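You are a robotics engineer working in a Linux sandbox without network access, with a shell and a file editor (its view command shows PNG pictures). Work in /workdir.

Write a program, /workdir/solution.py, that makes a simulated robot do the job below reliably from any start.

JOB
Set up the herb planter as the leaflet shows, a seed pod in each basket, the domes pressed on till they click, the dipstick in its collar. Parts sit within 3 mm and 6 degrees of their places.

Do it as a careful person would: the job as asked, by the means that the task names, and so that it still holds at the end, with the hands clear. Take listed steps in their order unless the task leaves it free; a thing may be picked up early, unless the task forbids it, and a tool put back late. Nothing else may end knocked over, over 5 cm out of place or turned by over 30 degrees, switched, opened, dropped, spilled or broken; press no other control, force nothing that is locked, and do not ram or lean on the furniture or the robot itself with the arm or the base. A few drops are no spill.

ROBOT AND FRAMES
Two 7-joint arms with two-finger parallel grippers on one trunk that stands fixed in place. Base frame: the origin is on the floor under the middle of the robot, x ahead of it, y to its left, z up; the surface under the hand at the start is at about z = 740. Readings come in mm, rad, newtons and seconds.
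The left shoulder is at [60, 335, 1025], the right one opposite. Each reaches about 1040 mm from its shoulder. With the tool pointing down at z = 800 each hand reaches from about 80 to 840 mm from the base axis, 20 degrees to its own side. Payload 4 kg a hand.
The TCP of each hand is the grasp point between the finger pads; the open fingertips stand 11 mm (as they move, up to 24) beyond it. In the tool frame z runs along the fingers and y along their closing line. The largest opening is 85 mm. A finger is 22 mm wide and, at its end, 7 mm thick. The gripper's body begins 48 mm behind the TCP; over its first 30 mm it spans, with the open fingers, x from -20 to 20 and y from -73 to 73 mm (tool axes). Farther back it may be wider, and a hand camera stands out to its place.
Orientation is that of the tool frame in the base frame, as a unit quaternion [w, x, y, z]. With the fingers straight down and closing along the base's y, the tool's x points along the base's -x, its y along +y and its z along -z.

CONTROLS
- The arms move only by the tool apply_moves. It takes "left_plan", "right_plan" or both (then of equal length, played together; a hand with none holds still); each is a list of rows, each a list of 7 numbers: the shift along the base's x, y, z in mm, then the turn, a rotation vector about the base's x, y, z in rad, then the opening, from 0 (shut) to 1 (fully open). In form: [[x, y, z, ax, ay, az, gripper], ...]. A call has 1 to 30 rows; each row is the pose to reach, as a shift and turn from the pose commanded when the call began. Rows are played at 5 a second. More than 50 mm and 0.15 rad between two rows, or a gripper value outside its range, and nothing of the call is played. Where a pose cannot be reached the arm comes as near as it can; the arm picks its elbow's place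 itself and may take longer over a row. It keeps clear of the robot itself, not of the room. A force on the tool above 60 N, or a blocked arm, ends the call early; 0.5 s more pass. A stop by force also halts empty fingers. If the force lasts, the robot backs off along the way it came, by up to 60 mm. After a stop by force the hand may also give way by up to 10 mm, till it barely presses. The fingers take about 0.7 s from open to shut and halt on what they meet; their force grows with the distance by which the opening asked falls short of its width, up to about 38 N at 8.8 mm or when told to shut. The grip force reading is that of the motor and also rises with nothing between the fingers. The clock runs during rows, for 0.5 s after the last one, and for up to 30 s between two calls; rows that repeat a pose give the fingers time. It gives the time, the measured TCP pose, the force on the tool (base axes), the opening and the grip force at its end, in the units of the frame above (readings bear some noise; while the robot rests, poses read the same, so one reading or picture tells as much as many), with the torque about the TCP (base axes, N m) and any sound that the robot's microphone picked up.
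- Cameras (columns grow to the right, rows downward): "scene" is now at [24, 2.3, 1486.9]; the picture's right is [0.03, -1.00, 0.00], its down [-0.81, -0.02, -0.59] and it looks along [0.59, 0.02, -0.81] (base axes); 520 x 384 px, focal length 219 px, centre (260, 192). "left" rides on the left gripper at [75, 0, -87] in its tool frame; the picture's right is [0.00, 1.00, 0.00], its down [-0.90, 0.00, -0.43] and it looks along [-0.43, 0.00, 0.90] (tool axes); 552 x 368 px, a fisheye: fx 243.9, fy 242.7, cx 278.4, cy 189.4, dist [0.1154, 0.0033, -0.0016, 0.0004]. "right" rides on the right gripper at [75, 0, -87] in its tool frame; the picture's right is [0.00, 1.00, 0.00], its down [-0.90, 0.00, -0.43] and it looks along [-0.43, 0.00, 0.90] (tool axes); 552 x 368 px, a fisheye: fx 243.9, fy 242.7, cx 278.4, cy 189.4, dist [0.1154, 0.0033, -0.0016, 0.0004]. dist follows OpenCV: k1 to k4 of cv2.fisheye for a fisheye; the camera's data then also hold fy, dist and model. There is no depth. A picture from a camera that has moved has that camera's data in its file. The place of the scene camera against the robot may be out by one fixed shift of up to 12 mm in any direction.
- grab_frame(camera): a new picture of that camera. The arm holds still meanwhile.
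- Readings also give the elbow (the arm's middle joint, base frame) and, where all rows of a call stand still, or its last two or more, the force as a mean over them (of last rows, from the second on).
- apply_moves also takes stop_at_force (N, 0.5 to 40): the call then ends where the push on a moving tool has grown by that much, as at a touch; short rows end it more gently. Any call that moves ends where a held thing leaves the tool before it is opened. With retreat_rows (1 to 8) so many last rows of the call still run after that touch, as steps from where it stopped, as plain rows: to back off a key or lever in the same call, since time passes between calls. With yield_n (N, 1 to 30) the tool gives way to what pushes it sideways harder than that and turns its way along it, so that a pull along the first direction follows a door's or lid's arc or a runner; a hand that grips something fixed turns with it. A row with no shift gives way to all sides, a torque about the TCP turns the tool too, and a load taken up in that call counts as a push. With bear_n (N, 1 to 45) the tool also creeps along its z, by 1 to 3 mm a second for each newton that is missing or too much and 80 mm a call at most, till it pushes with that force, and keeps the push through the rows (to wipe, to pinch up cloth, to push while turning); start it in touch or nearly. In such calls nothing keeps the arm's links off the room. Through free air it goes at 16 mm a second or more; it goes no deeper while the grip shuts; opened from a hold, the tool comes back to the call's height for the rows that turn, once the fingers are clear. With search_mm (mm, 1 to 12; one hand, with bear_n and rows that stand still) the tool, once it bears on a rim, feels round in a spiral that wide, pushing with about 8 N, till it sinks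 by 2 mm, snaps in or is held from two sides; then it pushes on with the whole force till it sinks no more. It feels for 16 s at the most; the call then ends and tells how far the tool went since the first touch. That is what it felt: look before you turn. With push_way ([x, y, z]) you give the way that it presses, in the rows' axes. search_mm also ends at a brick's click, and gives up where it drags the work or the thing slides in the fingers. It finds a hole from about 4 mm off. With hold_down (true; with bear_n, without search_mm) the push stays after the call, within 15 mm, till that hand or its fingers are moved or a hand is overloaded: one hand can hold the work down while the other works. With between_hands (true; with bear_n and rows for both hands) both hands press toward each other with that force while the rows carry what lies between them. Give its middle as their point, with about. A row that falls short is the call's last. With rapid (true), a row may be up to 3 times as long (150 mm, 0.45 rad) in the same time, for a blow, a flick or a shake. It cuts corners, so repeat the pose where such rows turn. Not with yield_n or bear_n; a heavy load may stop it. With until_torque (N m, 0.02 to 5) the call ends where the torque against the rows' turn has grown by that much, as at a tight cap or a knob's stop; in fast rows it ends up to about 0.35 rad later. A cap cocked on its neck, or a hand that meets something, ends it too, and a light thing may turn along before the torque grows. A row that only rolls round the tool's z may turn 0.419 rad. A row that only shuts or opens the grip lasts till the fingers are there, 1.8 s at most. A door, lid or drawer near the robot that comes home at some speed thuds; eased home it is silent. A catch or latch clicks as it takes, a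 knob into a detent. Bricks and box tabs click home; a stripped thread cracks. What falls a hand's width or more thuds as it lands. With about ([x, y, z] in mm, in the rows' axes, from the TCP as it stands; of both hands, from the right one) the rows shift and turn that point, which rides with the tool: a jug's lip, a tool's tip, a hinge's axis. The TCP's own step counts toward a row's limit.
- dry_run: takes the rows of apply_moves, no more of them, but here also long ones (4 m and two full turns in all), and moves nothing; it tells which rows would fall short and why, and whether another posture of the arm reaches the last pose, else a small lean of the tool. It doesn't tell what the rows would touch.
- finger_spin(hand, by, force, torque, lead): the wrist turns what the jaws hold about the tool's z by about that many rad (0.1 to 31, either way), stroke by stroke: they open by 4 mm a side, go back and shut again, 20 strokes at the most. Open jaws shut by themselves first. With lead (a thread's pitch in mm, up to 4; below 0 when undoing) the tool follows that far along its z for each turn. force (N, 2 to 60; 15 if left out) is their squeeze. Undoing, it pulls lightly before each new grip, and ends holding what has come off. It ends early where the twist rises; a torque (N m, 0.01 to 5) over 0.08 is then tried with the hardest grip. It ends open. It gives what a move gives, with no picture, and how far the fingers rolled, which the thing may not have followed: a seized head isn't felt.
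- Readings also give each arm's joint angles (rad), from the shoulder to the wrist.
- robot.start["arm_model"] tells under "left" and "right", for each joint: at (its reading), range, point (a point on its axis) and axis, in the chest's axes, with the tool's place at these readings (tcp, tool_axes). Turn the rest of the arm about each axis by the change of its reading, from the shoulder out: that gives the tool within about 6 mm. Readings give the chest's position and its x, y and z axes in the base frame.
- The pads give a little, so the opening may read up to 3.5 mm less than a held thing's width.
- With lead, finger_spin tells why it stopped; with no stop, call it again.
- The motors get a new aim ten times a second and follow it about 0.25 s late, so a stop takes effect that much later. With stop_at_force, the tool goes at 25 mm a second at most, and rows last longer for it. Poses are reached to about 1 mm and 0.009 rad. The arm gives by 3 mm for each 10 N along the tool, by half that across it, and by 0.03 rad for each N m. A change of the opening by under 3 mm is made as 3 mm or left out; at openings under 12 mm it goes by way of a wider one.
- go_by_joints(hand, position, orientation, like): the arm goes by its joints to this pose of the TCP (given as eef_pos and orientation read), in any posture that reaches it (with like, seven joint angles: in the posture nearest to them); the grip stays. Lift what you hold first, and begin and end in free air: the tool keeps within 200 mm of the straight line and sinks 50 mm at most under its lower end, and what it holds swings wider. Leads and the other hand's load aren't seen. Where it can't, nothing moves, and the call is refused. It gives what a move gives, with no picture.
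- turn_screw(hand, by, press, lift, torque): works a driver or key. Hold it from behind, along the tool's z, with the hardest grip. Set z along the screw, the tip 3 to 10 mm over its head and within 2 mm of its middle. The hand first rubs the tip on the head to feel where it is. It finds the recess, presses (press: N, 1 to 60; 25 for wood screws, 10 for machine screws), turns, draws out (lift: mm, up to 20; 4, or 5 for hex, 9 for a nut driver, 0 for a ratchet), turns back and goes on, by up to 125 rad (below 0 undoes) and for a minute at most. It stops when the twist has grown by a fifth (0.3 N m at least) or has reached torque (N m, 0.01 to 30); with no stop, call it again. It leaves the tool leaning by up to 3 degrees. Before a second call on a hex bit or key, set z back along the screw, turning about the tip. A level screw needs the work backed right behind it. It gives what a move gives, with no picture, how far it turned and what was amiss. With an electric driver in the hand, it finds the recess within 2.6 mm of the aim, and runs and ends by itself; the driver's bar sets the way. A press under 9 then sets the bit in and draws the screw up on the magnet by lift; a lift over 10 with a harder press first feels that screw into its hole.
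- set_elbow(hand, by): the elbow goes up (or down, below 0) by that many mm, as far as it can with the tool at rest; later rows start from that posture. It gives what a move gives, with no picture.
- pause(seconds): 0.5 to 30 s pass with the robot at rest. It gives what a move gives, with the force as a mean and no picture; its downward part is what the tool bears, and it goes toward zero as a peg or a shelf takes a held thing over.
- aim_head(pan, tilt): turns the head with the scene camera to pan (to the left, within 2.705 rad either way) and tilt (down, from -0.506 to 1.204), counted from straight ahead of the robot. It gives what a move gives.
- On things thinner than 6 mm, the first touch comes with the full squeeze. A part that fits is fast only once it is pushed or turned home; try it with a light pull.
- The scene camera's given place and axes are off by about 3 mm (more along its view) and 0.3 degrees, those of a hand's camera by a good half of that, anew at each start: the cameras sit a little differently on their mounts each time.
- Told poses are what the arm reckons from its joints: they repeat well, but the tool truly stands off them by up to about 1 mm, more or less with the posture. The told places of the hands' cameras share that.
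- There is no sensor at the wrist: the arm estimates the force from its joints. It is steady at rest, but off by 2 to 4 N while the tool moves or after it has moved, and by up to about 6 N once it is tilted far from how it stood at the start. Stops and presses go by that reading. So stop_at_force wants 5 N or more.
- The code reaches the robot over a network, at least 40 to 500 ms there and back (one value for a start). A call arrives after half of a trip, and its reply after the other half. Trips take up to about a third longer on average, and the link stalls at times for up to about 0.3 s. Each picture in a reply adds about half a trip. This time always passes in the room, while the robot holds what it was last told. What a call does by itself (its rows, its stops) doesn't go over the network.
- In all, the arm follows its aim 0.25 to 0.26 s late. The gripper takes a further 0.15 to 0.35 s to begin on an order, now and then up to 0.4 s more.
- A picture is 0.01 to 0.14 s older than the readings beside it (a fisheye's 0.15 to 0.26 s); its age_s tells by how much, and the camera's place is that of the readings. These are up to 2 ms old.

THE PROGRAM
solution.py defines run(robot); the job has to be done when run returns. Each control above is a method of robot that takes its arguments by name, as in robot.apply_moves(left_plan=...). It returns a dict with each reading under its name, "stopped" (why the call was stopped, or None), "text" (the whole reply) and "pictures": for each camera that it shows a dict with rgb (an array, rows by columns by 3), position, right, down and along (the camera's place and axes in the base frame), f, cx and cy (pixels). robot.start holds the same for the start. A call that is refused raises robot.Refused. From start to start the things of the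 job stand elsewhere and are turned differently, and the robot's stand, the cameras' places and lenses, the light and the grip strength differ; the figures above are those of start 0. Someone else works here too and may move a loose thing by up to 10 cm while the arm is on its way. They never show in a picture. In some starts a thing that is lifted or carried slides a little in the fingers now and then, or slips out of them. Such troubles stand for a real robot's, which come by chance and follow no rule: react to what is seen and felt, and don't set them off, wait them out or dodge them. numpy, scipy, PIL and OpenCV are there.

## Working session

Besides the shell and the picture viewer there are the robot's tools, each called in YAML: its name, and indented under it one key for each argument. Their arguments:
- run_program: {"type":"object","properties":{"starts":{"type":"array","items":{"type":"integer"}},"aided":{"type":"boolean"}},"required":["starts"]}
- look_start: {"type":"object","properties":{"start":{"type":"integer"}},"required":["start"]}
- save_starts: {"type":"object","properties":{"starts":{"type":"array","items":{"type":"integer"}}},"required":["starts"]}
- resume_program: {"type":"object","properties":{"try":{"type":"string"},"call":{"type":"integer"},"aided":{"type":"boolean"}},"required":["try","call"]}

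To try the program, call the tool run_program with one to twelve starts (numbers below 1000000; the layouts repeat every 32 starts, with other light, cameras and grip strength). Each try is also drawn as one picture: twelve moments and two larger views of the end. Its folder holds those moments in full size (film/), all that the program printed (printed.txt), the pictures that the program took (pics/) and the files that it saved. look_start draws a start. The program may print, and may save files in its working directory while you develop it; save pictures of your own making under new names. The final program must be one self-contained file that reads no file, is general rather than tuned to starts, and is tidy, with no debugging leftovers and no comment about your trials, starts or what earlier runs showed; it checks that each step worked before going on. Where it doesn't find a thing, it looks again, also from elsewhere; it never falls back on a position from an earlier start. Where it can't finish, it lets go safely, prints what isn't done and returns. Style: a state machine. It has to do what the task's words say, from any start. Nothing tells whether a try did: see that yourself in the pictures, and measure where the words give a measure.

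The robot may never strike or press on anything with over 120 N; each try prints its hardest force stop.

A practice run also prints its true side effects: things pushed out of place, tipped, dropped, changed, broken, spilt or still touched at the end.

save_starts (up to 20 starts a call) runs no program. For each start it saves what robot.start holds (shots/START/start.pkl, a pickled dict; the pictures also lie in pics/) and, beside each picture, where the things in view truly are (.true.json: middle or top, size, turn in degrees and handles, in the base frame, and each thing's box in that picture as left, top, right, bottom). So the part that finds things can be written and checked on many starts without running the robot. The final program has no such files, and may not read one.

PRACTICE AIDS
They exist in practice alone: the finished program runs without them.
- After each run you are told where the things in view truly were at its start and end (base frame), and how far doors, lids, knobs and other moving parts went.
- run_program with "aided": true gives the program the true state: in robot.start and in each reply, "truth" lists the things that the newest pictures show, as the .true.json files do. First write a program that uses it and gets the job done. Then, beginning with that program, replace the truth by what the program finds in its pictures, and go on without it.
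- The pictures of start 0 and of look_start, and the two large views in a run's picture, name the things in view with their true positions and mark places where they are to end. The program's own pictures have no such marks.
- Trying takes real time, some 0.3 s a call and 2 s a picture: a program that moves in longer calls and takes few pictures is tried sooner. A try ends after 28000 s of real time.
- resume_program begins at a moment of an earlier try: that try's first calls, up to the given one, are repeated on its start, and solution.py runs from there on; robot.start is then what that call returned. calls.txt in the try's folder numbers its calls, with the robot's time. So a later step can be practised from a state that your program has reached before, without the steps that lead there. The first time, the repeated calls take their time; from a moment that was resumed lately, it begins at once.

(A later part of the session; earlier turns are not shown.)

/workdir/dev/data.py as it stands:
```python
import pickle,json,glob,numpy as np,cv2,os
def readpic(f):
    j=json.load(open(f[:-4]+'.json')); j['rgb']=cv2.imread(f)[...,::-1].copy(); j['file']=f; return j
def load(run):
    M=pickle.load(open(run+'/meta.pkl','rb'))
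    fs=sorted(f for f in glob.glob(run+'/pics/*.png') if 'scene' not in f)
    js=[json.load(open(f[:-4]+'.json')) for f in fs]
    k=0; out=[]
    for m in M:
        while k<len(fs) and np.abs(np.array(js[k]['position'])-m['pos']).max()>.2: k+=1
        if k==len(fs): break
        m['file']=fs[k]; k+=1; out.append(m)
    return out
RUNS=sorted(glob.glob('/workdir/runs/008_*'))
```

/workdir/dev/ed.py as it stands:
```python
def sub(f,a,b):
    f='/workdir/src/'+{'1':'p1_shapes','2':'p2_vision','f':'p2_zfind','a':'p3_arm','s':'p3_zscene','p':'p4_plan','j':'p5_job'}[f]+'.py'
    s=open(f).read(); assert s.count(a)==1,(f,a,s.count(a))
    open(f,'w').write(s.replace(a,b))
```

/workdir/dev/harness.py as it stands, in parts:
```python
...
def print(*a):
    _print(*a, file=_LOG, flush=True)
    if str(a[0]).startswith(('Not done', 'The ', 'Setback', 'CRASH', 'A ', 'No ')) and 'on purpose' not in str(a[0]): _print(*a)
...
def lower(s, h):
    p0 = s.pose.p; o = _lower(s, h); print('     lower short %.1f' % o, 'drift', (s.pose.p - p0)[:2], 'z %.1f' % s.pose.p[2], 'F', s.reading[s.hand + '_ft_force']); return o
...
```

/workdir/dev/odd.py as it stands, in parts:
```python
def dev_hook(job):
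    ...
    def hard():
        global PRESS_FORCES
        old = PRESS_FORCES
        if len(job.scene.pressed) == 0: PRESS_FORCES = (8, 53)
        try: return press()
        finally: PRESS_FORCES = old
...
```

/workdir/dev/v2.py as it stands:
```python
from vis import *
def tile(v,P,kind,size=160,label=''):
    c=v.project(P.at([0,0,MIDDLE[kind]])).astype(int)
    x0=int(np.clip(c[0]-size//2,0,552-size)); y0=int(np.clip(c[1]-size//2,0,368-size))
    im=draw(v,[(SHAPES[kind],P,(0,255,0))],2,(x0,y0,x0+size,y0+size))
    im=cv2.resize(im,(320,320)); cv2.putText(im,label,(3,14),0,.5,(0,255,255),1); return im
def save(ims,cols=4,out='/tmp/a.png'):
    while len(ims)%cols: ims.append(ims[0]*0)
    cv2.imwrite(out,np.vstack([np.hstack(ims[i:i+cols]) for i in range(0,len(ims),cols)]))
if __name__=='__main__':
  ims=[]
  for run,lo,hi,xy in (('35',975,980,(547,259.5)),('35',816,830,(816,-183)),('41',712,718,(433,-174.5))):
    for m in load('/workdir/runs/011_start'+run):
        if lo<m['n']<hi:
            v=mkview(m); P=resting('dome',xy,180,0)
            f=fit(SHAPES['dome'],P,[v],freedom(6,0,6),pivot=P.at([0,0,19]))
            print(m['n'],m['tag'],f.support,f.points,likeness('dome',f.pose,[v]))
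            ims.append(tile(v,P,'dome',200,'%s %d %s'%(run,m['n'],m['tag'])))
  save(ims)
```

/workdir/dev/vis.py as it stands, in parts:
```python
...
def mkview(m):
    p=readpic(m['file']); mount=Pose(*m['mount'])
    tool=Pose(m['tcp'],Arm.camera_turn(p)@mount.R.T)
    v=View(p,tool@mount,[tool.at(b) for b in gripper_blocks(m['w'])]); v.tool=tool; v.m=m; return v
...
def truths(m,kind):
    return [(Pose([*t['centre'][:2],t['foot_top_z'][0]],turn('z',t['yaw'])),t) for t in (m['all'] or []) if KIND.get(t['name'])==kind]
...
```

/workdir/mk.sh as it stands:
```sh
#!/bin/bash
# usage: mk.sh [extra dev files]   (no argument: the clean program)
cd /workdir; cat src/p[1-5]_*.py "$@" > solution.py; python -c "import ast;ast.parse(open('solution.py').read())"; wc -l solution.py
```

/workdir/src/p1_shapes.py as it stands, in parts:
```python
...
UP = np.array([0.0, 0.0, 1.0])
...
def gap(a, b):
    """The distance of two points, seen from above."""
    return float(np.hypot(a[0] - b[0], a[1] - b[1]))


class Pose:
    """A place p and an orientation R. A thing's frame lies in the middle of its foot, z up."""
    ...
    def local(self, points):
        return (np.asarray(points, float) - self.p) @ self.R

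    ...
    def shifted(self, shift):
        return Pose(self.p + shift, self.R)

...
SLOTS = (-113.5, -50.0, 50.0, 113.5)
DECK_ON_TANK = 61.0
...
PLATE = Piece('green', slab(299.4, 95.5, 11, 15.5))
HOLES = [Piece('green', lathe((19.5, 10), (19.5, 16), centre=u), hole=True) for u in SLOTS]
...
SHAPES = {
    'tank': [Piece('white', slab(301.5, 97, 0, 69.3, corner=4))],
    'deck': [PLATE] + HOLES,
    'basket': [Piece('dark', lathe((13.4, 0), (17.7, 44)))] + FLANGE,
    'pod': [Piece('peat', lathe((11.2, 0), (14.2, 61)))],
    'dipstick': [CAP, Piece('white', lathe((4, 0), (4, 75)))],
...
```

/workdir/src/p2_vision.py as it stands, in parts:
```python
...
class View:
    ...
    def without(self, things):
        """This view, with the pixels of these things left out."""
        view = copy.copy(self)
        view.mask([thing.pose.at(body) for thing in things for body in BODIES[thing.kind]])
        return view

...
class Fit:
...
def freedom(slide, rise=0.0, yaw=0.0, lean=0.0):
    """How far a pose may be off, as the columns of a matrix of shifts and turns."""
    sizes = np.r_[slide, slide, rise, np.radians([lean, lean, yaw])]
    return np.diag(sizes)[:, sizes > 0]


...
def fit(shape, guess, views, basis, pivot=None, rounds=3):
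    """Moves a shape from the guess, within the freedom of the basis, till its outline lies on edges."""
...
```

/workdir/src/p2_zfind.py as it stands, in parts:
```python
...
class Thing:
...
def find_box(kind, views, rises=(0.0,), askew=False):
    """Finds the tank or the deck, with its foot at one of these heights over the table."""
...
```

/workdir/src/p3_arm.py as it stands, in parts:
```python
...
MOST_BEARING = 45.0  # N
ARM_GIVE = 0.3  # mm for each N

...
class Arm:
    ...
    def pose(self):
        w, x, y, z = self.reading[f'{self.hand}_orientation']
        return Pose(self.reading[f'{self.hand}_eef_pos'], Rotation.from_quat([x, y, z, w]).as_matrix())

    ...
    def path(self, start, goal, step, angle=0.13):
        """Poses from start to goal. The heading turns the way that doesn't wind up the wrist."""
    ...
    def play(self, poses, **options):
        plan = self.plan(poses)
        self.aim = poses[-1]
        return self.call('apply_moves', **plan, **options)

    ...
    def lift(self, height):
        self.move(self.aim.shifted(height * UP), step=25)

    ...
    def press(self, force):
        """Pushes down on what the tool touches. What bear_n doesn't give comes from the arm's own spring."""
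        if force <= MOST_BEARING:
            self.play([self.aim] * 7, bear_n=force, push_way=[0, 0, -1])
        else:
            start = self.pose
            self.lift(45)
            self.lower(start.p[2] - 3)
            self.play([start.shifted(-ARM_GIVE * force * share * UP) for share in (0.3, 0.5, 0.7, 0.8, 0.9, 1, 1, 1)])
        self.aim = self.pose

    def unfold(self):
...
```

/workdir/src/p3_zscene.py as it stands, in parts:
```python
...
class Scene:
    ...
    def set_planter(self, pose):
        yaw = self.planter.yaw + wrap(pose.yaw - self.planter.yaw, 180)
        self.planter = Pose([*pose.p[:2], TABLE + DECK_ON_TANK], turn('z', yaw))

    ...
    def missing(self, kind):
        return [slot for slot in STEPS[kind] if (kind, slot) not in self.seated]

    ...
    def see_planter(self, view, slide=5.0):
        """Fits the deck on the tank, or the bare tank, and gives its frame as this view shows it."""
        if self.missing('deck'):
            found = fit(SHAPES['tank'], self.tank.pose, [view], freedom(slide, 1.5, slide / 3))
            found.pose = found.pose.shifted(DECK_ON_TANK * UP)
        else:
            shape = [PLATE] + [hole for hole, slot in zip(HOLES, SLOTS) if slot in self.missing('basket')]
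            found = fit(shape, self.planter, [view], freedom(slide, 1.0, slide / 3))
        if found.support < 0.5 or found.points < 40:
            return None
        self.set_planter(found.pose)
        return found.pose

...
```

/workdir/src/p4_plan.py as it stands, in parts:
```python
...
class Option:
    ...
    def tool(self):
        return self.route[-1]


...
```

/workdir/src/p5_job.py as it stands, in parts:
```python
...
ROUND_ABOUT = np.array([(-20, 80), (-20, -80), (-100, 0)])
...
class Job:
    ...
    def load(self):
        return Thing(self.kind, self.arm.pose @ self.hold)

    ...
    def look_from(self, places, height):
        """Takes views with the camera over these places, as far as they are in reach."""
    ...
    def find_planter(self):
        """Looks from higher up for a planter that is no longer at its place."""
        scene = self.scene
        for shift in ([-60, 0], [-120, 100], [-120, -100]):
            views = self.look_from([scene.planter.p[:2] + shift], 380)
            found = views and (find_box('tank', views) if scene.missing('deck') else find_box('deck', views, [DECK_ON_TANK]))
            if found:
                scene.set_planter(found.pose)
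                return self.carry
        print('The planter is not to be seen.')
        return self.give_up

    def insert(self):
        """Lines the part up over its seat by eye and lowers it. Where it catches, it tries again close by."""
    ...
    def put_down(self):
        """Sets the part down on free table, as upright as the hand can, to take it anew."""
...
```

```bash
cd /workdir && cat dev/vis.py && cd dev && python - <<'E'
from v2 import *
M=load('/workdir/runs/017_start46')
ims=[]
for i in (11,13,14,15):
    m=M[i]; v=mkview(m)
    ims.append(cv2.cvtColor(np.clip(v.rgb,0,255).astype(np.uint8),cv2.COLOR_RGB2BGR))
save(ims,2)
E
```

```text
import glob,time,sys
for f in sorted(glob.glob('/workdir/src/p[1-4]_*.py')): exec(open(f).read())
from data import *; from sheet import sheet
np.set_printoptions(suppress=True,precision=1,linewidth=200)
def mkview(m):
    p=readpic(m['file']); mount=Pose(*m['mount'])
    tool=Pose(m['tcp'],Arm.camera_turn(p)@mount.R.T)
    v=View(p,tool@mount,[tool.at(b) for b in gripper_blocks(m['w'])]); v.tool=tool; v.m=m; return v
KIND={'planter tank':'tank','planter deck':'deck','net basket':'basket','peat seed pod':'pod','water dipstick':'dipstick','seedling dome':'dome','dipstick holder':'holder'}
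def truths(m,kind):
    return [(Pose([*t['centre'][:2],t['foot_top_z'][0]],turn('z',t['yaw'])),t) for t in (m['all'] or []) if KIND.get(t['name'])==kind]
def draw(v,items,s=3,box=None):
    im=cv2.imread(v.m['file']); im=cv2.resize(im,None,fx=s,fy=s,interpolation=cv2.INTER_CUBIC)
    for shape,pose,col in items:
        for tone,P,N in v.outline(shape,pose):
            for q in v.project(P): cv2.circle(im,tuple(np.round((q+.5)*s-.5).astype(int)),1,col,-1)
    if box is not None: im=im[box[1]*s:box[3]*s,box[0]*s:box[2]*s]
    return im
```

View /tmp/a.png

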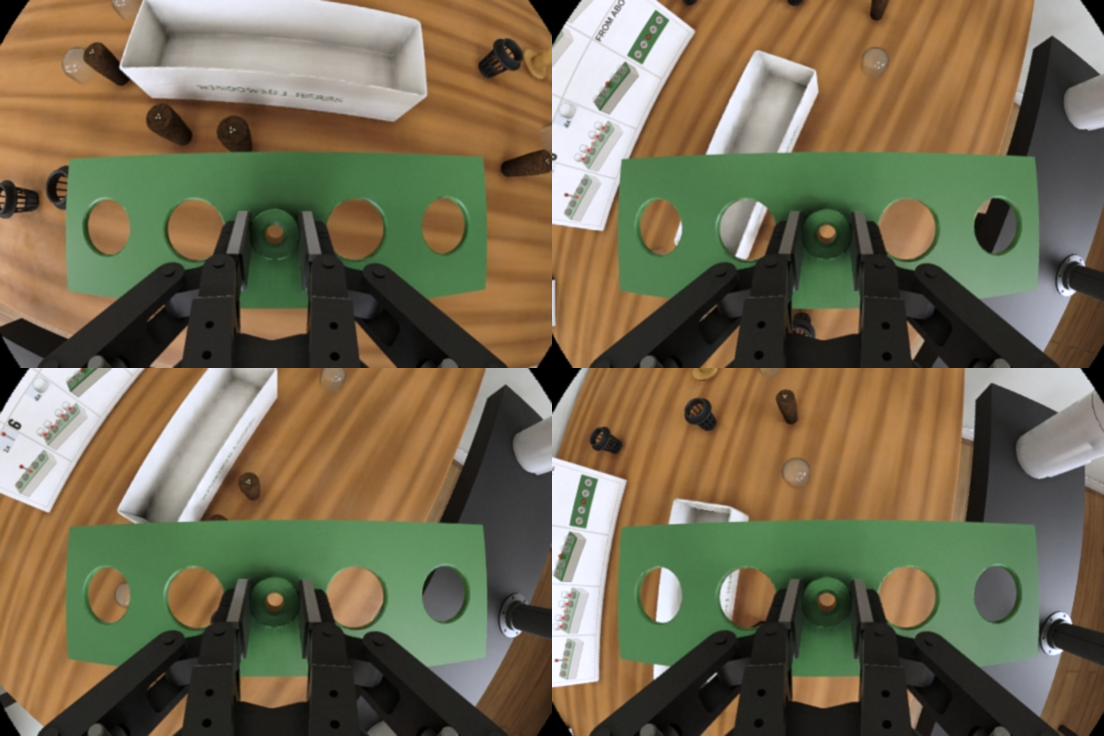

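```bash
cd /workdir && cat > /tmp/e.py <<'E'
import sys; sys.path.insert(0,'dev')
from ed import sub
sub('2',"""    support: float = 0.0
    points: int = 0
""","""    support: float = 0.0  # how well its outline lies on edges, from 0 to 1
    points: int = 0
    firmness: float = 0.0  # the support against a shift in the direction that has the least
""")
sub('2',"""    return Fit(pose, float(agreement.mean()), len(agreement))
""","""    flow = np.linalg.svd(np.vstack(slopes)[:, :2], full_matrices=False)[0]
    return Fit(pose, float(agreement.mean()), len(agreement), np.linalg.eigvalsh(flow.T * agreement @ flow)[0])
""")
E
python /tmp/e.py; cd dev; cat > t10.py <<'E'
from v2 import *
rng=np.random.default_rng(0)
good={}; bad={}
for run in sorted(glob.glob('/workdir/runs/01[36]_start*')):
    M=[m for m in load(run) if m['tag'] in('carry','release') and m['all'] and truths(m,'tank')]
    for m in M:
        v=mkview(m); kind=m['kind']
        if m['holding']: v=v.without([Thing(kind,v.tool@Pose(*m['hold']))])
        elif kind=='deck': continue
        T=truths(m,'tank')[0][0]; B=Pose(*m['planter'])
        if gap(B.p,T.p)>4: continue
        if kind=='deck': shape=SHAPES['tank']; B=B.shifted(-61*UP); rise=1.5
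        else:
            bs=[B.local(p.p)[0] for p,t in truths(m,'basket') if abs(p.p[2]-773)<3]
            shape=[PLATE]+[h for h,s in zip(HOLES,SLOTS) if kind=='basket' and all(abs(s-b)>9 for b in bs)]; rise=1
        f=fit(shape,B,[v],freedom(5,rise,5/3)); key=(m['tag'],kind)
        good.setdefault(key,[]).append((f.support,f.firmness,gap(f.pose.p,T.p)))
        if m['tag']=='carry':
            G=B@Pose([rng.choice([-1,1])*rng.uniform(10,100),rng.normal()*4,0])
            for sl in (5,20):
                f=fit(shape,G,[v],freedom(sl,rise,sl/3))
                if f.support>.5 and f.points>=40 and gap(f.pose.p,T.p)>4: bad.setdefault(key,[]).append((f.support,f.firmness,gap(f.pose.p,T.p)))
np.set_printoptions(precision=2)
for k,g in good.items():
    g=np.array(g); print(k,len(g),'support',np.percentile(g[:,0],[0,5,50]),'firm',np.percentile(g[:,1],[0,2,5,10,50]),'err',g[:,2].max().round(1))
for k,g in bad.items():
    g=np.array(g); print('BAD',k,len(g),'support',np.percentile(g[:,0],[50,100]),'firm',np.percentile(g[:,1],[50,90,95,100]))
E
time python t10.py
```

```text
('carry', 'deck') 12 support [0.98 0.98 0.98] firm [0.96 0.96 0.97 0.97 0.97] err 2.0
('carry', 'basket') 63 support [0.77 0.8  0.88] firm [0.66 0.72 0.73 0.74 0.82] err 2.6
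('release', 'basket') 48 support [0.73 0.8  0.89] firm [0.24 0.58 0.7  0.74 0.82] err 2.8
('carry', 'pod') 47 support [0.93 0.95 0.98] firm [0.9  0.92 0.93 0.94 0.98] err 2.9
('release', 'pod') 48 support [0.84 0.89 0.98] firm [0.85 0.88 0.88 0.89 0.97] err 2.9
('carry', 'dipstick') 11 support [0.93 0.94 0.97] firm [0.75 0.76 0.78 0.8  0.96] err 2.9
('release', 'dipstick') 11 support [0.91 0.91 0.97] firm [0.74 0.74 0.75 0.76 0.97] err 3.0
('carry', 'dome') 41 support [0.84 0.89 0.97] firm [0.41 0.53 0.62 0.73 0.96] err 3.5
('release', 'dome') 41 support [0.75 0.84 0.95] firm [0.1  0.28 0.52 0.56 0.91] err 4.0
BAD ('carry', 'deck') 7 support [0.55 0.56] firm [0.11 0.13 0.14 0.14]
BAD ('carry', 'basket') 50 support [0.57 0.72] firm [0.13 0.31 0.33 0.44]
BAD ('carry', 'pod') 72 support [0.71 0.9 ] firm [0.03 0.16 0.17 0.19]
BAD ('carry', 'dipstick') 13 support [0.68 0.85] firm [0.04 0.28 0.29 0.29]
BAD ('carry', 'dome') 61 support [0.68 0.98] firm [0.05 0.95 0.98 0.98]
real	0m33.365s
user	0m29.399s
sys	0m1.037s
```

```bash
cd /workdir && grep -n -B12 -A3 "press 53" runs/017_start96/log.txt | cut -c1-200; sed -n 490,503p runs/017_start96/calls.txt | cut -c1-420; grep -h "    press" runs/016*/log.txt | head -12
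```

```text
403-[487 t558] choose 
404-     joints right [-13.  57. -61.  80.  27.  50.  49.] roll 58 tilt 30
405-[487 t558] press 
406-     reaches True
407-     grip 0.0 -> 0.0
408-     trim left [ 0.5 -0.3  0.2] [-0.2 -0.3  0. ]
409-   ! 492 apply_moves  stopped in row 3 (right hand): the force on the tool changed by as muc
410-     lower short 7.2 drift [-0.3  0.9] z 880.0 F [-1.7, 0.0, -0.4]
411-     press 8 [588.1 -18.1 879.6] [-1.8, -0.7, 9.7]
412-   ! 496 apply_moves  stopped in row 6 (right hand): the force on the tool changed by as muc
413-     lower short 3.4 drift [ 0.4 -0.3] z 880.0 F [-0.4, 0.3, 0.2]
414-   ! 497 apply_moves snap 
415:     press 53 [588.8 -17.7 878.3] [-4.5, -1.8, 20.7]
416-[499 t574] choose 
417-     joints right [ 16.  51. -37.  57.  29.  78.  13.] roll 29 tilt 1
418-     reaches True
490 561.2 s apply_moves
491 562.0 s apply_moves
492 563.7 s apply_moves
493 565.7 s apply_moves
494 566.7 s apply_moves
495 567.4 s apply_moves
496 570.1 s apply_moves
497 572.5 s apply_moves
498 573.4 s apply_moves
499 574.2 s apply_moves
500 578.6 s apply_moves
501 578.7 s dry_run
502 582.7 s apply_moves
503 583.7 s pause
     press 28 [611.2  56.  878.9] [-5.1, 3.7, 27.4]
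     press 38 [611.9  55.2 878.5] [-7.8, 5.2, 38.0]
     press 28 [ 601.  -171.2  878.7] [-5.2, -3.3, 28.2]
     press 28 [ 604.2 -104.4  878.5] [-7.8, -3.0, 27.8]
     press 28 [609.   -5.9 879.2] [-2.8, 4.9, 28.1]
     press 38 [609.1  -6.6 878.4] [-4.9, 6.2, 38.5]
     press 28 [ 643.7 -177.2  881.6] [-6.1, 5.6, 27.1]
     press 38 [ 645.3 -178.2  880.4] [-7.8, 7.1, 38.0]
     press 28 [650.   45.4 879.2] [-3.0, 2.9, 27.2]
     press 38 [649.4  45.6 878.4] [-7.0, 5.5, 38.4]
     press 28 [ 648.2 -118.9  881.6] [-4.7, 6.1, 28.3]
     press 38 [ 648.9 -119.3  880.6] [-7.8, 7.4, 38.2]
```

```bash
cd /workdir && cat > /tmp/e.py <<'E'
import sys; sys.path.insert(0,'dev')
from ed import sub
sub('a',"ARM_GIVE = 0.3  # mm for each N","ARM_GIVE = 0.7  # mm that the aim runs ahead of a blocked tool for each N")
sub('a',"""        if force <= MOST_BEARING:
            self.play([self.aim] * 7, bear_n=force, push_way=[0, 0, -1])
        else:
            start = self.pose
            self.lift(45)
            self.lower(start.p[2] - 3)
            self.play([start.shifted(-ARM_GIVE * force * share * UP) for share in (0.3, 0.5, 0.7, 0.8, 0.9, 1, 1, 1)])
        self.aim = self.pose
""","""        self.play([self.aim] * 7, bear_n=min(force, MOST_BEARING), push_way=[0, 0, -1])
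        if force > MOST_BEARING:
            self.play([self.aim.shifted(share * ARM_GIVE * (MOST_BEARING - force) * UP) for share in (0.4, 0.7, 1, 1, 1)])
        self.aim = self.pose
""")
sub('s',"if found.support < 0.5 or found.points < 40:","if found.support < 0.5 or found.firmness < 0.35 or found.points < 40:")
sub('j',"""        \"\"\"Looks from higher up for a planter that is no longer at its place.\"\"\"
        scene = self.scene
        for shift in ([-60, 0], [-120, 100], [-120, -100]):
            views = self.look_from([scene.planter.p[:2] + shift], 380)
            found = views and (find_box('tank', views) if scene.missing('deck') else find_box('deck', views, [DECK_ON_TANK]))
            if found:
                scene.set_planter(found.pose)
                return self.carry
        print('The planter is not to be seen.')
        return self.give_up
""","""        \"\"\"Looks from higher up for a planter that is no longer at its place; if need be, with an empty hand.\"\"\"
        scene = self.scene
        views = self.look_from(scene.planter.p[:2] + 1.3 * ROUND_ABOUT, 380)
        found = views and (find_box('tank', views) if scene.missing('deck') else find_box('deck', views, [DECK_ON_TANK]))
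        if found:
            scene.set_planter(found.pose)
            return self.carry if self.arm.holding else self.search
        if self.arm.holding:
            self.put_down()
            return self.find_planter
        print('The planter is not to be seen.')
        return self.give_up
""")
E
python /tmp/e.py; sed -i 's/PRESS_FORCES = (8, 53)/PRESS_FORCES = (53,)/' dev/odd.py; sed -i 's/if name in (.take., .release., .choose., .put_down.)/XX/' dev/harness.py; cd dev; cat > t11.py <<'E'
from v2 import *
for run in ('017_start46','017_start79'):
    M=[m for m in load('/workdir/runs/'+run) if m['tag']=='find_planter']
    V=[mkview(m) for m in M]; V=[v.without([Thing('deck',v.tool@Pose(*v.m['hold']))]) for v in V]
    f=find_box('tank',V); print(f and (f.pose.p,f.pose.yaw,f.score), truths(M[0],'tank')[0][0].p)
E
python t11.py
```

```text
(array([592.3,  48.1, 740. ]), 90.88710605610711, 0.9561896137735687) [593.  48. 740.]
(array([631. ,  21.9, 740. ]), 87.25369198255028, 0.9751872290073766) [629.  22. 740.]
```

```bash
cd /workdir && ./mk.sh dev/harness.py dev/odd.py
```

```text
1790 solution.py
```

run_program:
  starts: [43,44,46,79,98,97]
  aided: true

```text
start 43: the program ran to its end; ended at 832 s after 619 calls; force stops 0; side effects: none; picture: runs/018_start43/film.png
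truly, at the start (base frame, mm): planter tank middle [456.0, -123.0, 775.0], turned 45.0 degrees; planter deck middle [693.0, -38.0, 758.0], turned -87.0 degrees; net basket middle [684.0, 318.0, 767.0], turned 27.0 degrees; peat seed pod middle [701.0, 205.0, 772.0], turned 3.0 degrees; net basket middle [420.0, 77.0, 767.0], turned 173.0 degrees; peat seed pod middle [607.0, 158.0, 772.0], turned 44.0 degrees; net basket middle [578.0, -316.0, 767.0], turned -158.0 degrees; peat seed pod middle [843.0, -480.0, 772.0], turned 167.0 degrees; net basket middle [699.0, -486.0, 767.0], turned -79.0 degrees; peat seed pod middle [759.0, -265.0, 772.0], turned 105.0 degrees; water dipstick middle [621.0, -405.0, 790.0], turned -71.0 degrees; seedling dome middle [438.0, 203.0, 758.0], turned -120.0 degrees; seedling dome middle [878.0, 191.0, 758.0], turned -116.0 degrees; seedling dome middle [444.0, -444.0, 758.0], turned -36.0 degrees; seedling dome middle [872.0, -402.0, 758.0], turned 105.0 degrees; dipstick holder middle [621.0, -405.0, 765.0], turned -71.0 degrees
truly, at the end (base frame, mm): planter tank middle [457.0, -123.0, 775.0], turned 45.0 degrees; planter deck middle [459.0, -123.0, 819.0], turned -135.0 degrees; net basket middle [378.0, -203.0, 800.0], turned -32.0 degrees; peat seed pod middle [495.0, -85.0, 809.0], turned -40.0 degrees; net basket middle [539.0, -42.0, 800.0], turned 158.0 degrees; peat seed pod middle [540.0, -42.0, 809.0], turned 14.0 degrees; net basket middle [424.0, -159.0, 800.0], turned -130.0 degrees; peat seed pod middle [377.0, -203.0, 809.0], turned -116.0 degrees; net basket middle [494.0, -87.0, 800.0], turned -41.0 degrees; peat seed pod middle [425.0, -159.0, 809.0], turned 133.0 degrees; water dipstick middle [458.0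, -124.0, 807.0], turned -22.0 degrees; seedling dome middle [539.0, -42.0, 837.0], turned -137.0 degrees; seedling dome middle [378.0, -203.0, 837.0], turned 111.0 degrees; seedling dome middle [424.0, -159.0, 837.0], turned -95.0 degrees; seedling dome middle [494.0, -87.0, 837.0], turned 150.0 degrees; dipstick holder middle [621.0, -405.0, 765.0], turned -71.0 degrees
The planter is set up.

start 44: the program ran to its end; ended at 801 s after 529 calls; force stops 0; side effects: none; picture: runs/018_start44/film.png
truly, at the start (base frame, mm): planter tank middle [639.0, 48.0, 775.0], turned -93.0 degrees; planter deck middle [771.0, 63.0, 758.0], turned -89.0 degrees; net basket middle [551.0, 375.0, 767.0], turned 48.0 degrees; peat seed pod middle [780.0, 352.0, 772.0], turned 56.0 degrees; net basket middle [636.0, 411.0, 767.0], turned -13.0 degrees; peat seed pod middle [703.0, 252.0, 772.0], turned -148.0 degrees; net basket middle [826.0, -372.0, 767.0], turned 174.0 degrees; peat seed pod middle [492.0, -38.0, 772.0], turned 176.0 degrees; net basket middle [643.0, -193.0, 767.0], turned 103.0 degrees; peat seed pod middle [744.0, -179.0, 772.0], turned -106.0 degrees; water dipstick middle [683.0, -373.0, 790.0], turned -80.0 degrees; seedling dome middle [512.0, 32.0, 758.0], turned -17.0 degrees; seedling dome middle [529.0, 160.0, 758.0], turned -4.0 degrees; seedling dome middle [786.0, -248.0, 758.0], turned 42.0 degrees; seedling dome middle [567.0, -343.0, 758.0], turned 170.0 degrees; dipstick holder middle [683.0, -373.0, 765.0], turned -80.0 degrees
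truly, at the end (base frame, mm): planter tank middle [643.0, 50.0, 775.0], turned -93.0 degrees; planter deck middle [644.0, 51.0, 819.0], turned -93.0 degrees; net basket middle [651.0, 165.0, 800.0], turned 17.0 degrees; peat seed pod middle [644.0, 100.0, 809.0], turned 14.0 degrees; net basket middle [646.0, 100.0, 800.0], turned -60.0 degrees; peat seed pod middle [652.0, 164.0, 809.0], turned -169.0 degrees; net basket middle [640.0, 0.0, 800.0], turned -163.0 degrees; peat seed pod middle [637.0, -63.0, 809.0], turned 159.0 degrees; net basket middle [637.0, -64.0, 800.0], turned 125.0 degrees; peat seed pod middle [639.0, 0.0, 809.0], turned -78.0 degrees; water dipstick middle [643.0, 51.0, 807.0], turned -65.0 degrees; seedling dome middle [640.0, 0.0, 837.0], turned -49.0 degrees; seedling dome middle [651.0, 165.0, 837.0], turned 18.0 degrees; seedling dome middle [637.0, -64.0, 837.0], turned 58.0 degrees; seedling dome middle [646.0, 100.0, 837.0], turned -160.0 degrees; dipstick holder middle [683.0, -373.0, 765.0], turned -80.0 degrees
The planter is set up.

start 46: the program ran to its end; ended at 839 s after 693 calls; force stops 0; side effects: none; picture: runs/018_start46/film.png
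truly, at the start (base frame, mm): planter tank middle [593.0, 48.0, 775.0], turned -89.0 degrees; planter deck middle [729.0, 42.0, 758.0], turned -85.0 degrees; net basket middle [392.0, 363.0, 767.0], turned -66.0 degrees; peat seed pod middle [570.0, 246.0, 772.0], turned -111.0 degrees; net basket middle [420.0, 257.0, 767.0], turned 163.0 degrees; peat seed pod middle [498.0, 142.0, 772.0], turned 5.0 degrees; net basket middle [665.0, -254.0, 767.0], turned 96.0 degrees; peat seed pod middle [492.0, 71.0, 772.0], turned -79.0 degrees; net basket middle [870.0, -196.0, 767.0], turned -70.0 degrees; peat seed pod middle [518.0, -279.0, 772.0], turned -145.0 degrees; water dipstick middle [715.0, -373.0, 790.0], turned -93.0 degrees; seedling dome middle [692.0, 273.0, 758.0], turned -66.0 degrees; seedling dome middle [586.0, 315.0, 758.0], turned -178.0 degrees; seedling dome middle [585.0, -385.0, 758.0], turned 174.0 degrees; seedling dome middle [484.0, -180.0, 758.0], turned -176.0 degrees
truly, at the end (base frame, mm): planter tank middle [594.0, 48.0, 775.0], turned -89.0 degrees; planter deck middle [595.0, 47.0, 819.0], turned -89.0 degrees; net basket middle [593.0, 97.0, 800.0], turned -96.0 degrees; peat seed pod middle [592.0, 162.0, 809.0], turned -67.0 degrees; net basket middle [593.0, 161.0, 800.0], turned -169.0 degrees; peat seed pod middle [595.0, -2.0, 809.0], turned -17.0 degrees; net basket middle [596.0, -67.0, 800.0], turned 131.0 degrees; peat seed pod middle [594.0, 96.0, 809.0], turned -80.0 degrees; net basket middle [595.0, -3.0, 800.0], turned -26.0 degrees; peat seed pod middle [595.0, -68.0, 809.0], turned -112.0 degrees; water dipstick middle [596.0, 47.0, 807.0], turned -61.0 degrees; seedling dome middle [593.0, 161.0, 837.0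], turned -162.0 degrees; seedling dome middle [593.0, 97.0, 837.0], turned 137.0 degrees; seedling dome middle [595.0, -3.0, 837.0], turned -134.0 degrees; seedling dome middle [596.0, -67.0, 837.0], turned -146.0 degrees; dipstick holder middle [716.0, -374.0, 765.0], turned -93.0 degrees
The planter is set up.

start 79: the program ran to its end; ended at 1062 s after 813 calls; force stops 0; side effects: none; picture: runs/018_start79/film.png
truly, at the start (base frame, mm): planter tank middle [629.0, 22.0, 775.0], turned 87.0 degrees; planter deck middle [788.0, 76.0, 758.0], turned -77.0 degrees; net basket middle [686.0, 353.0, 767.0], turned 69.0 degrees; peat seed pod middle [531.0, -26.0, 772.0], turned 7.0 degrees; net basket middle [493.0, 153.0, 767.0], turned -96.0 degrees; peat seed pod middle [475.0, 352.0, 772.0], turned 108.0 degrees; net basket middle [494.0, -95.0, 767.0], turned -162.0 degrees; peat seed pod middle [627.0, -416.0, 772.0], turned -103.0 degrees; net basket middle [440.0, -173.0, 767.0], turned 84.0 degrees; peat seed pod middle [750.0, -248.0, 772.0], turned -93.0 degrees; water dipstick middle [735.0, -361.0, 790.0], turned -92.0 degrees; seedling dome middle [769.0, 316.0, 758.0], turned -59.0 degrees; seedling dome middle [661.0, 496.0, 758.0], turned 112.0 degrees; seedling dome middle [580.0, -208.0, 758.0], turned -160.0 degrees; seedling dome middle [860.0, -278.0, 758.0], turned 41.0 degrees; dipstick holder middle [735.0, -361.0, 765.0], turned -92.0 degrees
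truly, at the end (base frame, mm): planter tank middle [630.0, 22.0, 775.0], turned 87.0 degrees; planter deck middle [630.0, 22.0, 819.0], turned -93.0 degrees; net basket middle [627.0, -27.0, 800.0], turned 42.0 degrees; peat seed pod middle [627.0, -26.0, 809.0], turned 0.0 degrees; net basket middle [635.0, 136.0, 800.0], turned -97.0 degrees; peat seed pod middle [634.0, 136.0, 809.0], turned 91.0 degrees; net basket middle [632.0, 71.0, 800.0], turned -144.0 degrees; peat seed pod middle [632.0, 72.0, 809.0], turned -86.0 degrees; net basket middle [624.0, -92.0, 800.0], turned 88.0 degrees; peat seed pod middle [625.0, -92.0, 809.0], turned -60.0 degrees; water dipstick middle [630.0, 22.0, 807.0], turned -60.0 degrees; seedling dome middle [635.0, 136.0, 837.0], turned -76.0 degrees; seedling dome middle [632.0, 71.0, 837.0], turned 52.0 degrees; seedling dome middle [624.0, -92.0, 837.0], turned -159.0 degrees; seedling dome middle [627.0, -27.0, 837.0], turned 101.0 degrees; dipstick holder middle [735.0, -361.0, 765.0], turned -92.0 degrees
Setback: the part slipped out of the fingers
The planter is set up.

start 98: the program ran to its end; ended at 631 s after 571 calls; force stops 0; side effects: none; picture: runs/018_start98/film.png
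truly, at the start (base frame, mm): planter tank middle [595.0, 100.0, 775.0], turned -90.0 degrees; planter deck middle [728.0, 75.0, 758.0], turned 91.0 degrees; net basket middle [734.0, 293.0, 767.0], turned 98.0 degrees; peat seed pod middle [497.0, 99.0, 772.0], turned 0.0 degrees; net basket middle [519.0, 381.0, 767.0], turned -99.0 degrees; peat seed pod middle [550.0, 309.0, 772.0], turned 179.0 degrees; net basket middle [434.0, -2.0, 767.0], turned 146.0 degrees; peat seed pod middle [704.0, -329.0, 772.0], turned -105.0 degrees; net basket middle [471.0, -161.0, 767.0], turned 42.0 degrees; peat seed pod middle [821.0, -142.0, 772.0], turned -44.0 degrees; water dipstick middle [724.0, -152.0, 790.0], turned -74.0 degrees; seedling dome middle [616.0, 442.0, 758.0], turned 44.0 degrees; seedling dome middle [724.0, 525.0, 758.0], turned -56.0 degrees; seedling dome middle [443.0, -262.0, 758.0], turned 136.0 degrees; seedling dome middle [629.0, -207.0, 758.0], turned -95.0 degrees; dipstick holder middle [724.0, -152.0, 765.0], turned -74.0 degrees
truly, at the end (base frame, mm): planter tank middle [596.0, 100.0, 775.0], turned -90.0 degrees; planter deck middle [597.0, 101.0, 819.0], turned 90.0 degrees; net basket middle [597.0, 151.0, 800.0], turned 68.0 degrees; peat seed pod middle [596.0, 51.0, 809.0], turned 1.0 degrees; net basket middle [596.0, 216.0, 800.0], turned -123.0 degrees; peat seed pod middle [596.0, 216.0, 809.0], turned 164.0 degrees; net basket middle [598.0, -13.0, 800.0], turned 158.0 degrees; peat seed pod middle [598.0, -13.0, 809.0], turned -73.0 degrees; net basket middle [596.0, 51.0, 800.0], turned 60.0 degrees; peat seed pod middle [597.0, 152.0, 809.0], turned -15.0 degrees; water dipstick middle [597.0, 101.0, 807.0],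 turned -45.0 degrees; seedling dome middle [596.0, 216.0, 837.0], turned 15.0 degrees; seedling dome middle [597.0, 151.0, 837.0], turned -130.0 degrees; seedling dome middle [596.0, 51.0, 837.0], turned 161.0 degrees; seedling dome middle [598.0, -13.0, 837.0], turned -94.0 degrees
The planter is set up.

start 97: the program ran to its end; ended at 751 s after 626 calls; force stops 0; side effects: none; picture: runs/018_start97/film.png
truly, at the start (base frame, mm): planter tank middle [604.0, -57.0, 775.0], turned -93.0 degrees; planter deck middle [747.0, -64.0, 758.0], turned -91.0 degrees; net basket middle [480.0, 104.0, 767.0], turned 95.0 degrees; peat seed pod middle [880.0, 268.0, 772.0], turned -153.0 degrees; net basket middle [495.0, 219.0, 767.0], turned 43.0 degrees; peat seed pod middle [515.0, -81.0, 772.0], turned -169.0 degrees; net basket middle [637.0, -553.0, 767.0], turned -82.0 degrees; peat seed pod middle [550.0, -441.0, 772.0], turned 175.0 degrees; net basket middle [430.0, -88.0, 767.0], turned 128.0 degrees; peat seed pod middle [596.0, -389.0, 772.0], turned 145.0 degrees; water dipstick middle [714.0, -430.0, 790.0], turned -99.0 degrees; seedling dome middle [643.0, 160.0, 758.0], turned -118.0 degrees; seedling dome middle [724.0, 168.0, 758.0], turned -94.0 degrees; seedling dome middle [811.0, -365.0, 758.0], turned 171.0 degrees; seedling dome middle [416.0, -460.0, 758.0], turned 144.0 degrees; dipstick holder middle [714.0, -430.0, 765.0], turned -99.0 degrees
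truly, at the end (base frame, mm): planter tank middle [604.0, -57.0, 775.0], turned -93.0 degrees; planter deck middle [604.0, -57.0, 819.0], turned -93.0 degrees; net basket middle [611.0, 57.0, 800.0], turned 95.0 degrees; peat seed pod middle [611.0, 56.0, 809.0], turned 146.0 degrees; net basket middle [601.0, -107.0, 800.0], turned 27.0 degrees; peat seed pod middle [601.0, -106.0, 809.0], turned -139.0 degrees; net basket middle [599.0, -170.0, 800.0], turned -47.0 degrees; peat seed pod middle [608.0, -6.0, 809.0], turned -129.0 degrees; net basket middle [607.0, -6.0, 800.0], turned 148.0 degrees; peat seed pod middle [598.0, -169.0, 809.0], turned 154.0 degrees; water dipstick middle [605.0, -57.0, 807.0], turned -68.0 degrees; seedling dome middle [611.0, 57.0, 837.0], turned -119.0 degrees; seedling dome middle [607.0, -6.0, 837.0], turned -142.0 degrees; seedling dome middle [599.0, -170.0, 837.0], turned -159.0 degrees; seedling dome middle [601.0, -107.0, 837.0], turned 174.0 degrees; dipstick holder middle [715.0, -431.0, 765.0], turned -99.0 degrees
The planter is set up.
```

```bash
cd /workdir; grep -h "press 53" runs/018*/log.txt; for s in 43 44 46 79 97 98; do echo "== $s"; grep -E "^\[|ASKEW|Setback|lower short|    press" runs/018_start$s/log.txt | awk '/approach dome/{d=1} d{ if ($1=="ASKEW") printf "ASKEW(%s) ", $3; else if ($1 ~ /^Setback/) printf "SB "; else if ($1=="lower") printf "<%s> ", $3; else if ($1=="press") printf "F%s ", $2; else if ($3=="approach") printf "\n  A:%s/L%s/s%s/%s ", $4, $(NF-9), $(NF-4), $(NF-2); else printf "%s ", substr($3,1,6) }'; echo; done; python -m pyflakes --version; python -m flake8 --version; python -m pycodestyle --version
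```

```text
     press 53 [538.9 -39.9 878.5] [-11.2, -8.8, 54.0]
     press 53 [642.3   3.  879.8] [-13.7, -6.7, 49.8]
     press 53 [599.6 -73.2 879.6] [-13.5, 11.3, 49.0]
     press 53 [627.6 -90.2 878.5] [-14.0, -5.6, 51.0]
     press 53 [ 599.5 -168.6  878.4] [-15.2, -6.1, 53.3]
     press 53 [598.8 -11.3 878.8] [-13.7, -9.2, 51.0]
== 43

  A:dome/L0/s30/113.5 take <0.5> carry insert <0.6> releas choose press <7.3> F53 choose 
  A:dome/L0/s20/-50.0 take <-0.5> carry ASKEW(7.0) insert <9.1> releas choose press <12.2> F28 choose 
  A:dome/L0/s30/50.0 take <0.3> carry insert <0.8> releas choose press <7.3> F28 F38 choose 
  A:dome/L0/s30/-113.5 take <-1.0> carry ASKEW(7.5) insert <7.7> releas choose press <6.8> F28 choose 
  A:dome/L0/s30/None take <0.3> put_do <2.9> search choose 
  A:dome/L0/s30/-50.0 take <-0.6> carry find_p carry insert <0.3> releas choose press <7.0> F28 F38 choose finish 
== 44

  A:dome/L0/s30/-50.0 take <-0.5> carry insert <0.2> releas choose press <7.4> F53 choose 
  A:dome/L0/s30/-113.5 take <-0.2> carry ASKEW(5.2) insert <7.9> releas choose press <10.9> F28 choose 
  A:dome/L0/s30/113.5 take <-0.0> carry ASKEW(5.3) insert <7.7> releas choose press <11.2> F28 F38 choose 
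  A:dome/L0/s30/50.0 take <-0.0> carry find_p carry insert <0.9> releas choose press <7.8> F28 F38 choose finish 
== 46

  A:dome/L0/s30/113.5 take <-0.0> carry insert <-0.1> releas choose press <7.2> F53 choose 
  A:dome/L0/s30/-113.5 take <-0.3> carry ASKEW(6.9) insert <7.4> releas choose press <13.1> F28 choose 
  A:dome/L0/s30/-50.0 take <-0.0> carry insert <0.1> releas choose press <7.1> F28 choose 
  A:dome/L0/s30/50.0 take <-0.8> carry ASKEW(8.6) insert <20.9> releas choose press <7.6> F28 choose 
  A:dome/L0/s30/None look_a search choose 
  A:dome/L180/s-120/None take <-1.1> put_do <0.3> search choose 
  A:dome/L90/s-30/-113.5 take <0.4> carry find_p carry insert <5.6> <-0.1> releas search choose press <7.1> F28 F38 choose finish 
== 79

  A:dome/L0/s30/-113.5 take <-0.3> carry insert <0.2> releas choose press <7.3> F53 choose 
  A:dome/L0/s30/113.5 take <-0.4> carry ASKEW(8.3) insert <20.6> releas choose press <7.7> F28 F38 choose 
  A:dome/L0/s30/50.0 take <-0.6> carry ASKEW(5.5) insert <9.1> releas search choose 
  A:dome/L0/s30/-50.0 take <-0.3> carry insert <0.5> releas choose press <7.6> F28 choose 
  A:dome/L180/s-120/None take <-0.0> look_a search choose 
  A:dome/L180/s-120/None take <0.3> put_do SB search choose 
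  A:dome/L180/s-120/None take <-0.2> put_do <0.7> search choose 
  A:dome/L90/s-30/50.0 take <-0.3> carry find_p carry insert <7.4> <-0.3> releas choose press <7.7> F28 choose finish 
== 97

  A:dome/L0/s30/-113.5 take <-0.3> carry insert <-0.3> releas choose press <7.0> F53 choose 
  A:dome/L0/s30/113.5 take <-0.3> carry ASKEW(7.4) insert <21.1> releas choose press <7.3> F28 choose 
  A:dome/L0/s30/50.0 take <0.2> carry ASKEW(7.2) insert <21.0> releas choose press <12.4> F28 choose 
  A:dome/L0/s20/-50.0 take <-0.3> carry insert <0.6> releas choose press <7.1> F28 choose 
  A:dome/L0/s30/None take <0.1> put_do <1.6> search choose 
  A:dome/L0/s30/50.0 take <-0.6> carry find_p carry insert <0.1> releas choose press <7.1> F28 choose finish 
== 98

  A:dome/L0/s30/-113.5 take <-0.1> carry insert <-0.2> releas choose press <7.5> F53 choose 
  A:dome/L0/s30/113.5 take <-0.4> carry ASKEW(4.1) insert <8.4> releas choose press <7.4> F28 choose 
  A:dome/L0/s30/-50.0 take <-1.1> carry ASKEW(7.1) insert <8.8> releas choose press <12.7> F28 choose 
  A:dome/L0/s30/50.0 take <-0.5> carry insert <1.0> releas choose press <7.5> F28 choose 
  A:dome/L0/s30/None take <0.2> put_do <2.2> search choose 
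  A:dome/L0/s30/-50.0 take look_a choose 
  A:dome/L0/s30/-50.0 take <-0.7> carry find_p carry insert <1.0> releas choose press <7.7> F28 choose finish 
python3.13: No module named pyflakes
python3.13: No module named flake8
python3.13: No module named pycodestyle
```

```bash
cd /workdir && ./mk.sh && python - <<'E'
import ast,re,collections
src=open('solution.py').read(); t=ast.parse(src)
names=collections.Counter(re.findall(r'[A-Za-z_]\w*',src))
defs=[]
for n in ast.walk(t):
    if isinstance(n,(ast.FunctionDef,ast.ClassDef)): defs.append(n.name)
    if isinstance(n,(ast.Import,ast.ImportFrom)): defs+= [a.asname or a.name for a in n.names]
for n in t.body:
    if isinstance(n,ast.Assign):
        defs+=[x.id for tg in n.targets for x in ast.walk(tg) if isinstance(x,ast.Name)]
print('unused',[d for d in defs if names[d]<2])
for f in ast.walk(t):
    if isinstance(f,ast.FunctionDef):
        st={x.id for x in ast.walk(f) if isinstance(x,ast.Name) and isinstance(x.ctx,ast.Store)}|{a.arg for a in f.args.args}
        ld={x.id for x in ast.walk(f) if isinstance(x,ast.Name) and isinstance(x.ctx,ast.Load)}
        if st-ld-{'_','self'}: print(f.name,st-ld)
for i,l in enumerate(src.split('\n'),1):
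    if len(l)>120: print(i,len(l),l.strip()[:60])
E
grep -n "#" solution.py | grep -v "^.*# ----" | cut -c1-170
```

```text
1680 solution.py
unused ['__matmul__']
176 121 self.free = (np.hypot(columns - self.centre[0], rows - self.
189 126 'green': g - r, 'red': r - g, 'white': b.copy(), 'clear': rg
411 123 return cv2.filter2D(share * shown, -1, kernel, borderType=cv
478 127 basis = freedom(slide, slide, 0, turning) if caught else fre
527 125 things = [Thing(kind, centred(kind, rng.choice(middles), np.
530 137 things = sorted((try_pose(thing, views, slide, turning, caug
549 128 self.distance = (cv2.distanceTransform(1 - taken, cv2.DIST_L
647 127 rows = [[*(pose.p - self.aim.p), *rotation_between(self.aim.
669 121 if np.linalg.norm(self.pose.p - goal.p) < 3 and np.linalg.no
696 122 self.play([self.aim.shifted(share * ARM_GIVE * (MOST_BEARING
702 124 self.call('go_by_joints', hand=self.hand, position=self.rest
897 123 """The view without the loose parts that are still at their 
907 123 places = [thing.middle for thing in find_parts([view.without
912 131 places += sorted((self.seat(kind, slot).p for slot in self.m
928 126 if any(self.see_seated(kind, slot, views) for slot in self.m
998 123 rows.append([*(turn('z', yaw) @ (low + high) / 2)[:2], np.ra
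1069 130 yield usual.gripped(LENGTH[thing.kind] / 2, LENGTH[thing.kin
1090 129 cost = crowding + extra + abs(slant - usual.slant) / (3 if u
1126 127 found.append(min((Placing(cost + obstacles.cost(tool.at(poin
1153 127 for placing in placings(thing.kind, grasp, resting(thing.kin
1541 121 found = views and (find_box('tank', views) if scene.missing(
1646 123 for place in (place for view in self.look_from([lookout], he
274:        if tone == 'rim':  # glass shows many edges; its outline is the one with a calm ground beyond it
287:    support: float = 0.0  # how well its outline lies on edges, from 0 to 1
289:    firmness: float = 0.0  # the support against a shift in the direction that has the least
349:FOUND = 0.45  # the least score of a thing that counts as seen
350:GLIMPSED = 0.3  # the least score of one that is worth a try
562:TOUCH = 7.0  # N
563:MOST_BEARING = 45.0  # N
564:ARM_GIVE = 0.7  # mm that the aim runs ahead of a blocked tool for each N
737:    grip: float  # height at which it is gripped
738:    depth: float  # how far behind the fingertips
739:    width: float  # its width there
740:    wide: float  # opening to take it
741:    shut: float  # opening asked to hold it
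742:    slant: float  # slant of the tool that shows it best
743:    seat: float  # height of its foot when seated, over the deck's foot
744:    entry: float  # height over the seat at which it enters the planter
745:    release: float  # height over the seat at which it is let go
746:    play: float  # how well it has to be aimed
747:    proud: float  # height over the seat up to which it counts as seated
773:        self.planter = Pose()  # the deck's frame once it lies on the tank
776:        self.seated = {}  # (kind, slot): offset from its place, in the planter's frame
777:        self.pressed = {}  # slot: whether its dome clicked
883:        if kind == 'dome':  # it pales the black basket under it
944:CLUTTER_SLACK = 25.0  # the clutter's map also holds the ground that it hides
946:LOWER_GRIPS = {'basket': [(20, 31)], 'pod': [(32, 25.5), (12, 23.5)], 'dipstick': [(45, 8), (15, 8)]}  # height, width
1046:    hold: Pose  # the part in the tool frame
1048:    slant: float  # angle between the fingers and the part's axis
1115:    rise: float  # how high over its goal the part is let go
1209:PATIENCE = 70  # states that may pass without progress
1210:BAD_MEASUREMENTS = (ValueError, IndexError, cv2.error)  # raised by a fit that has too little to go on
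1222:        self.hold = None  # the held part, in the tool frame
1223:        self.placing = None  # the way it is to go into its seat
1224:        self.lost = None  # a part to be searched for, where it was last
1225:        self.failed = []  # grasps that led to a setback
1226:        self.missed = []  # places at which a close view didn't show a part
1227:        self.empty = []  # places at which the fingers closed on nothing
1511:        gripped = view.tool.local(thing.pose.at([0, 0, handling.grip])) * [1, 0, 1]  # the pads centre and square it
1573:        settles = self.kind in ('deck', 'dome') and short < 12  # these find their seat once they are free
```

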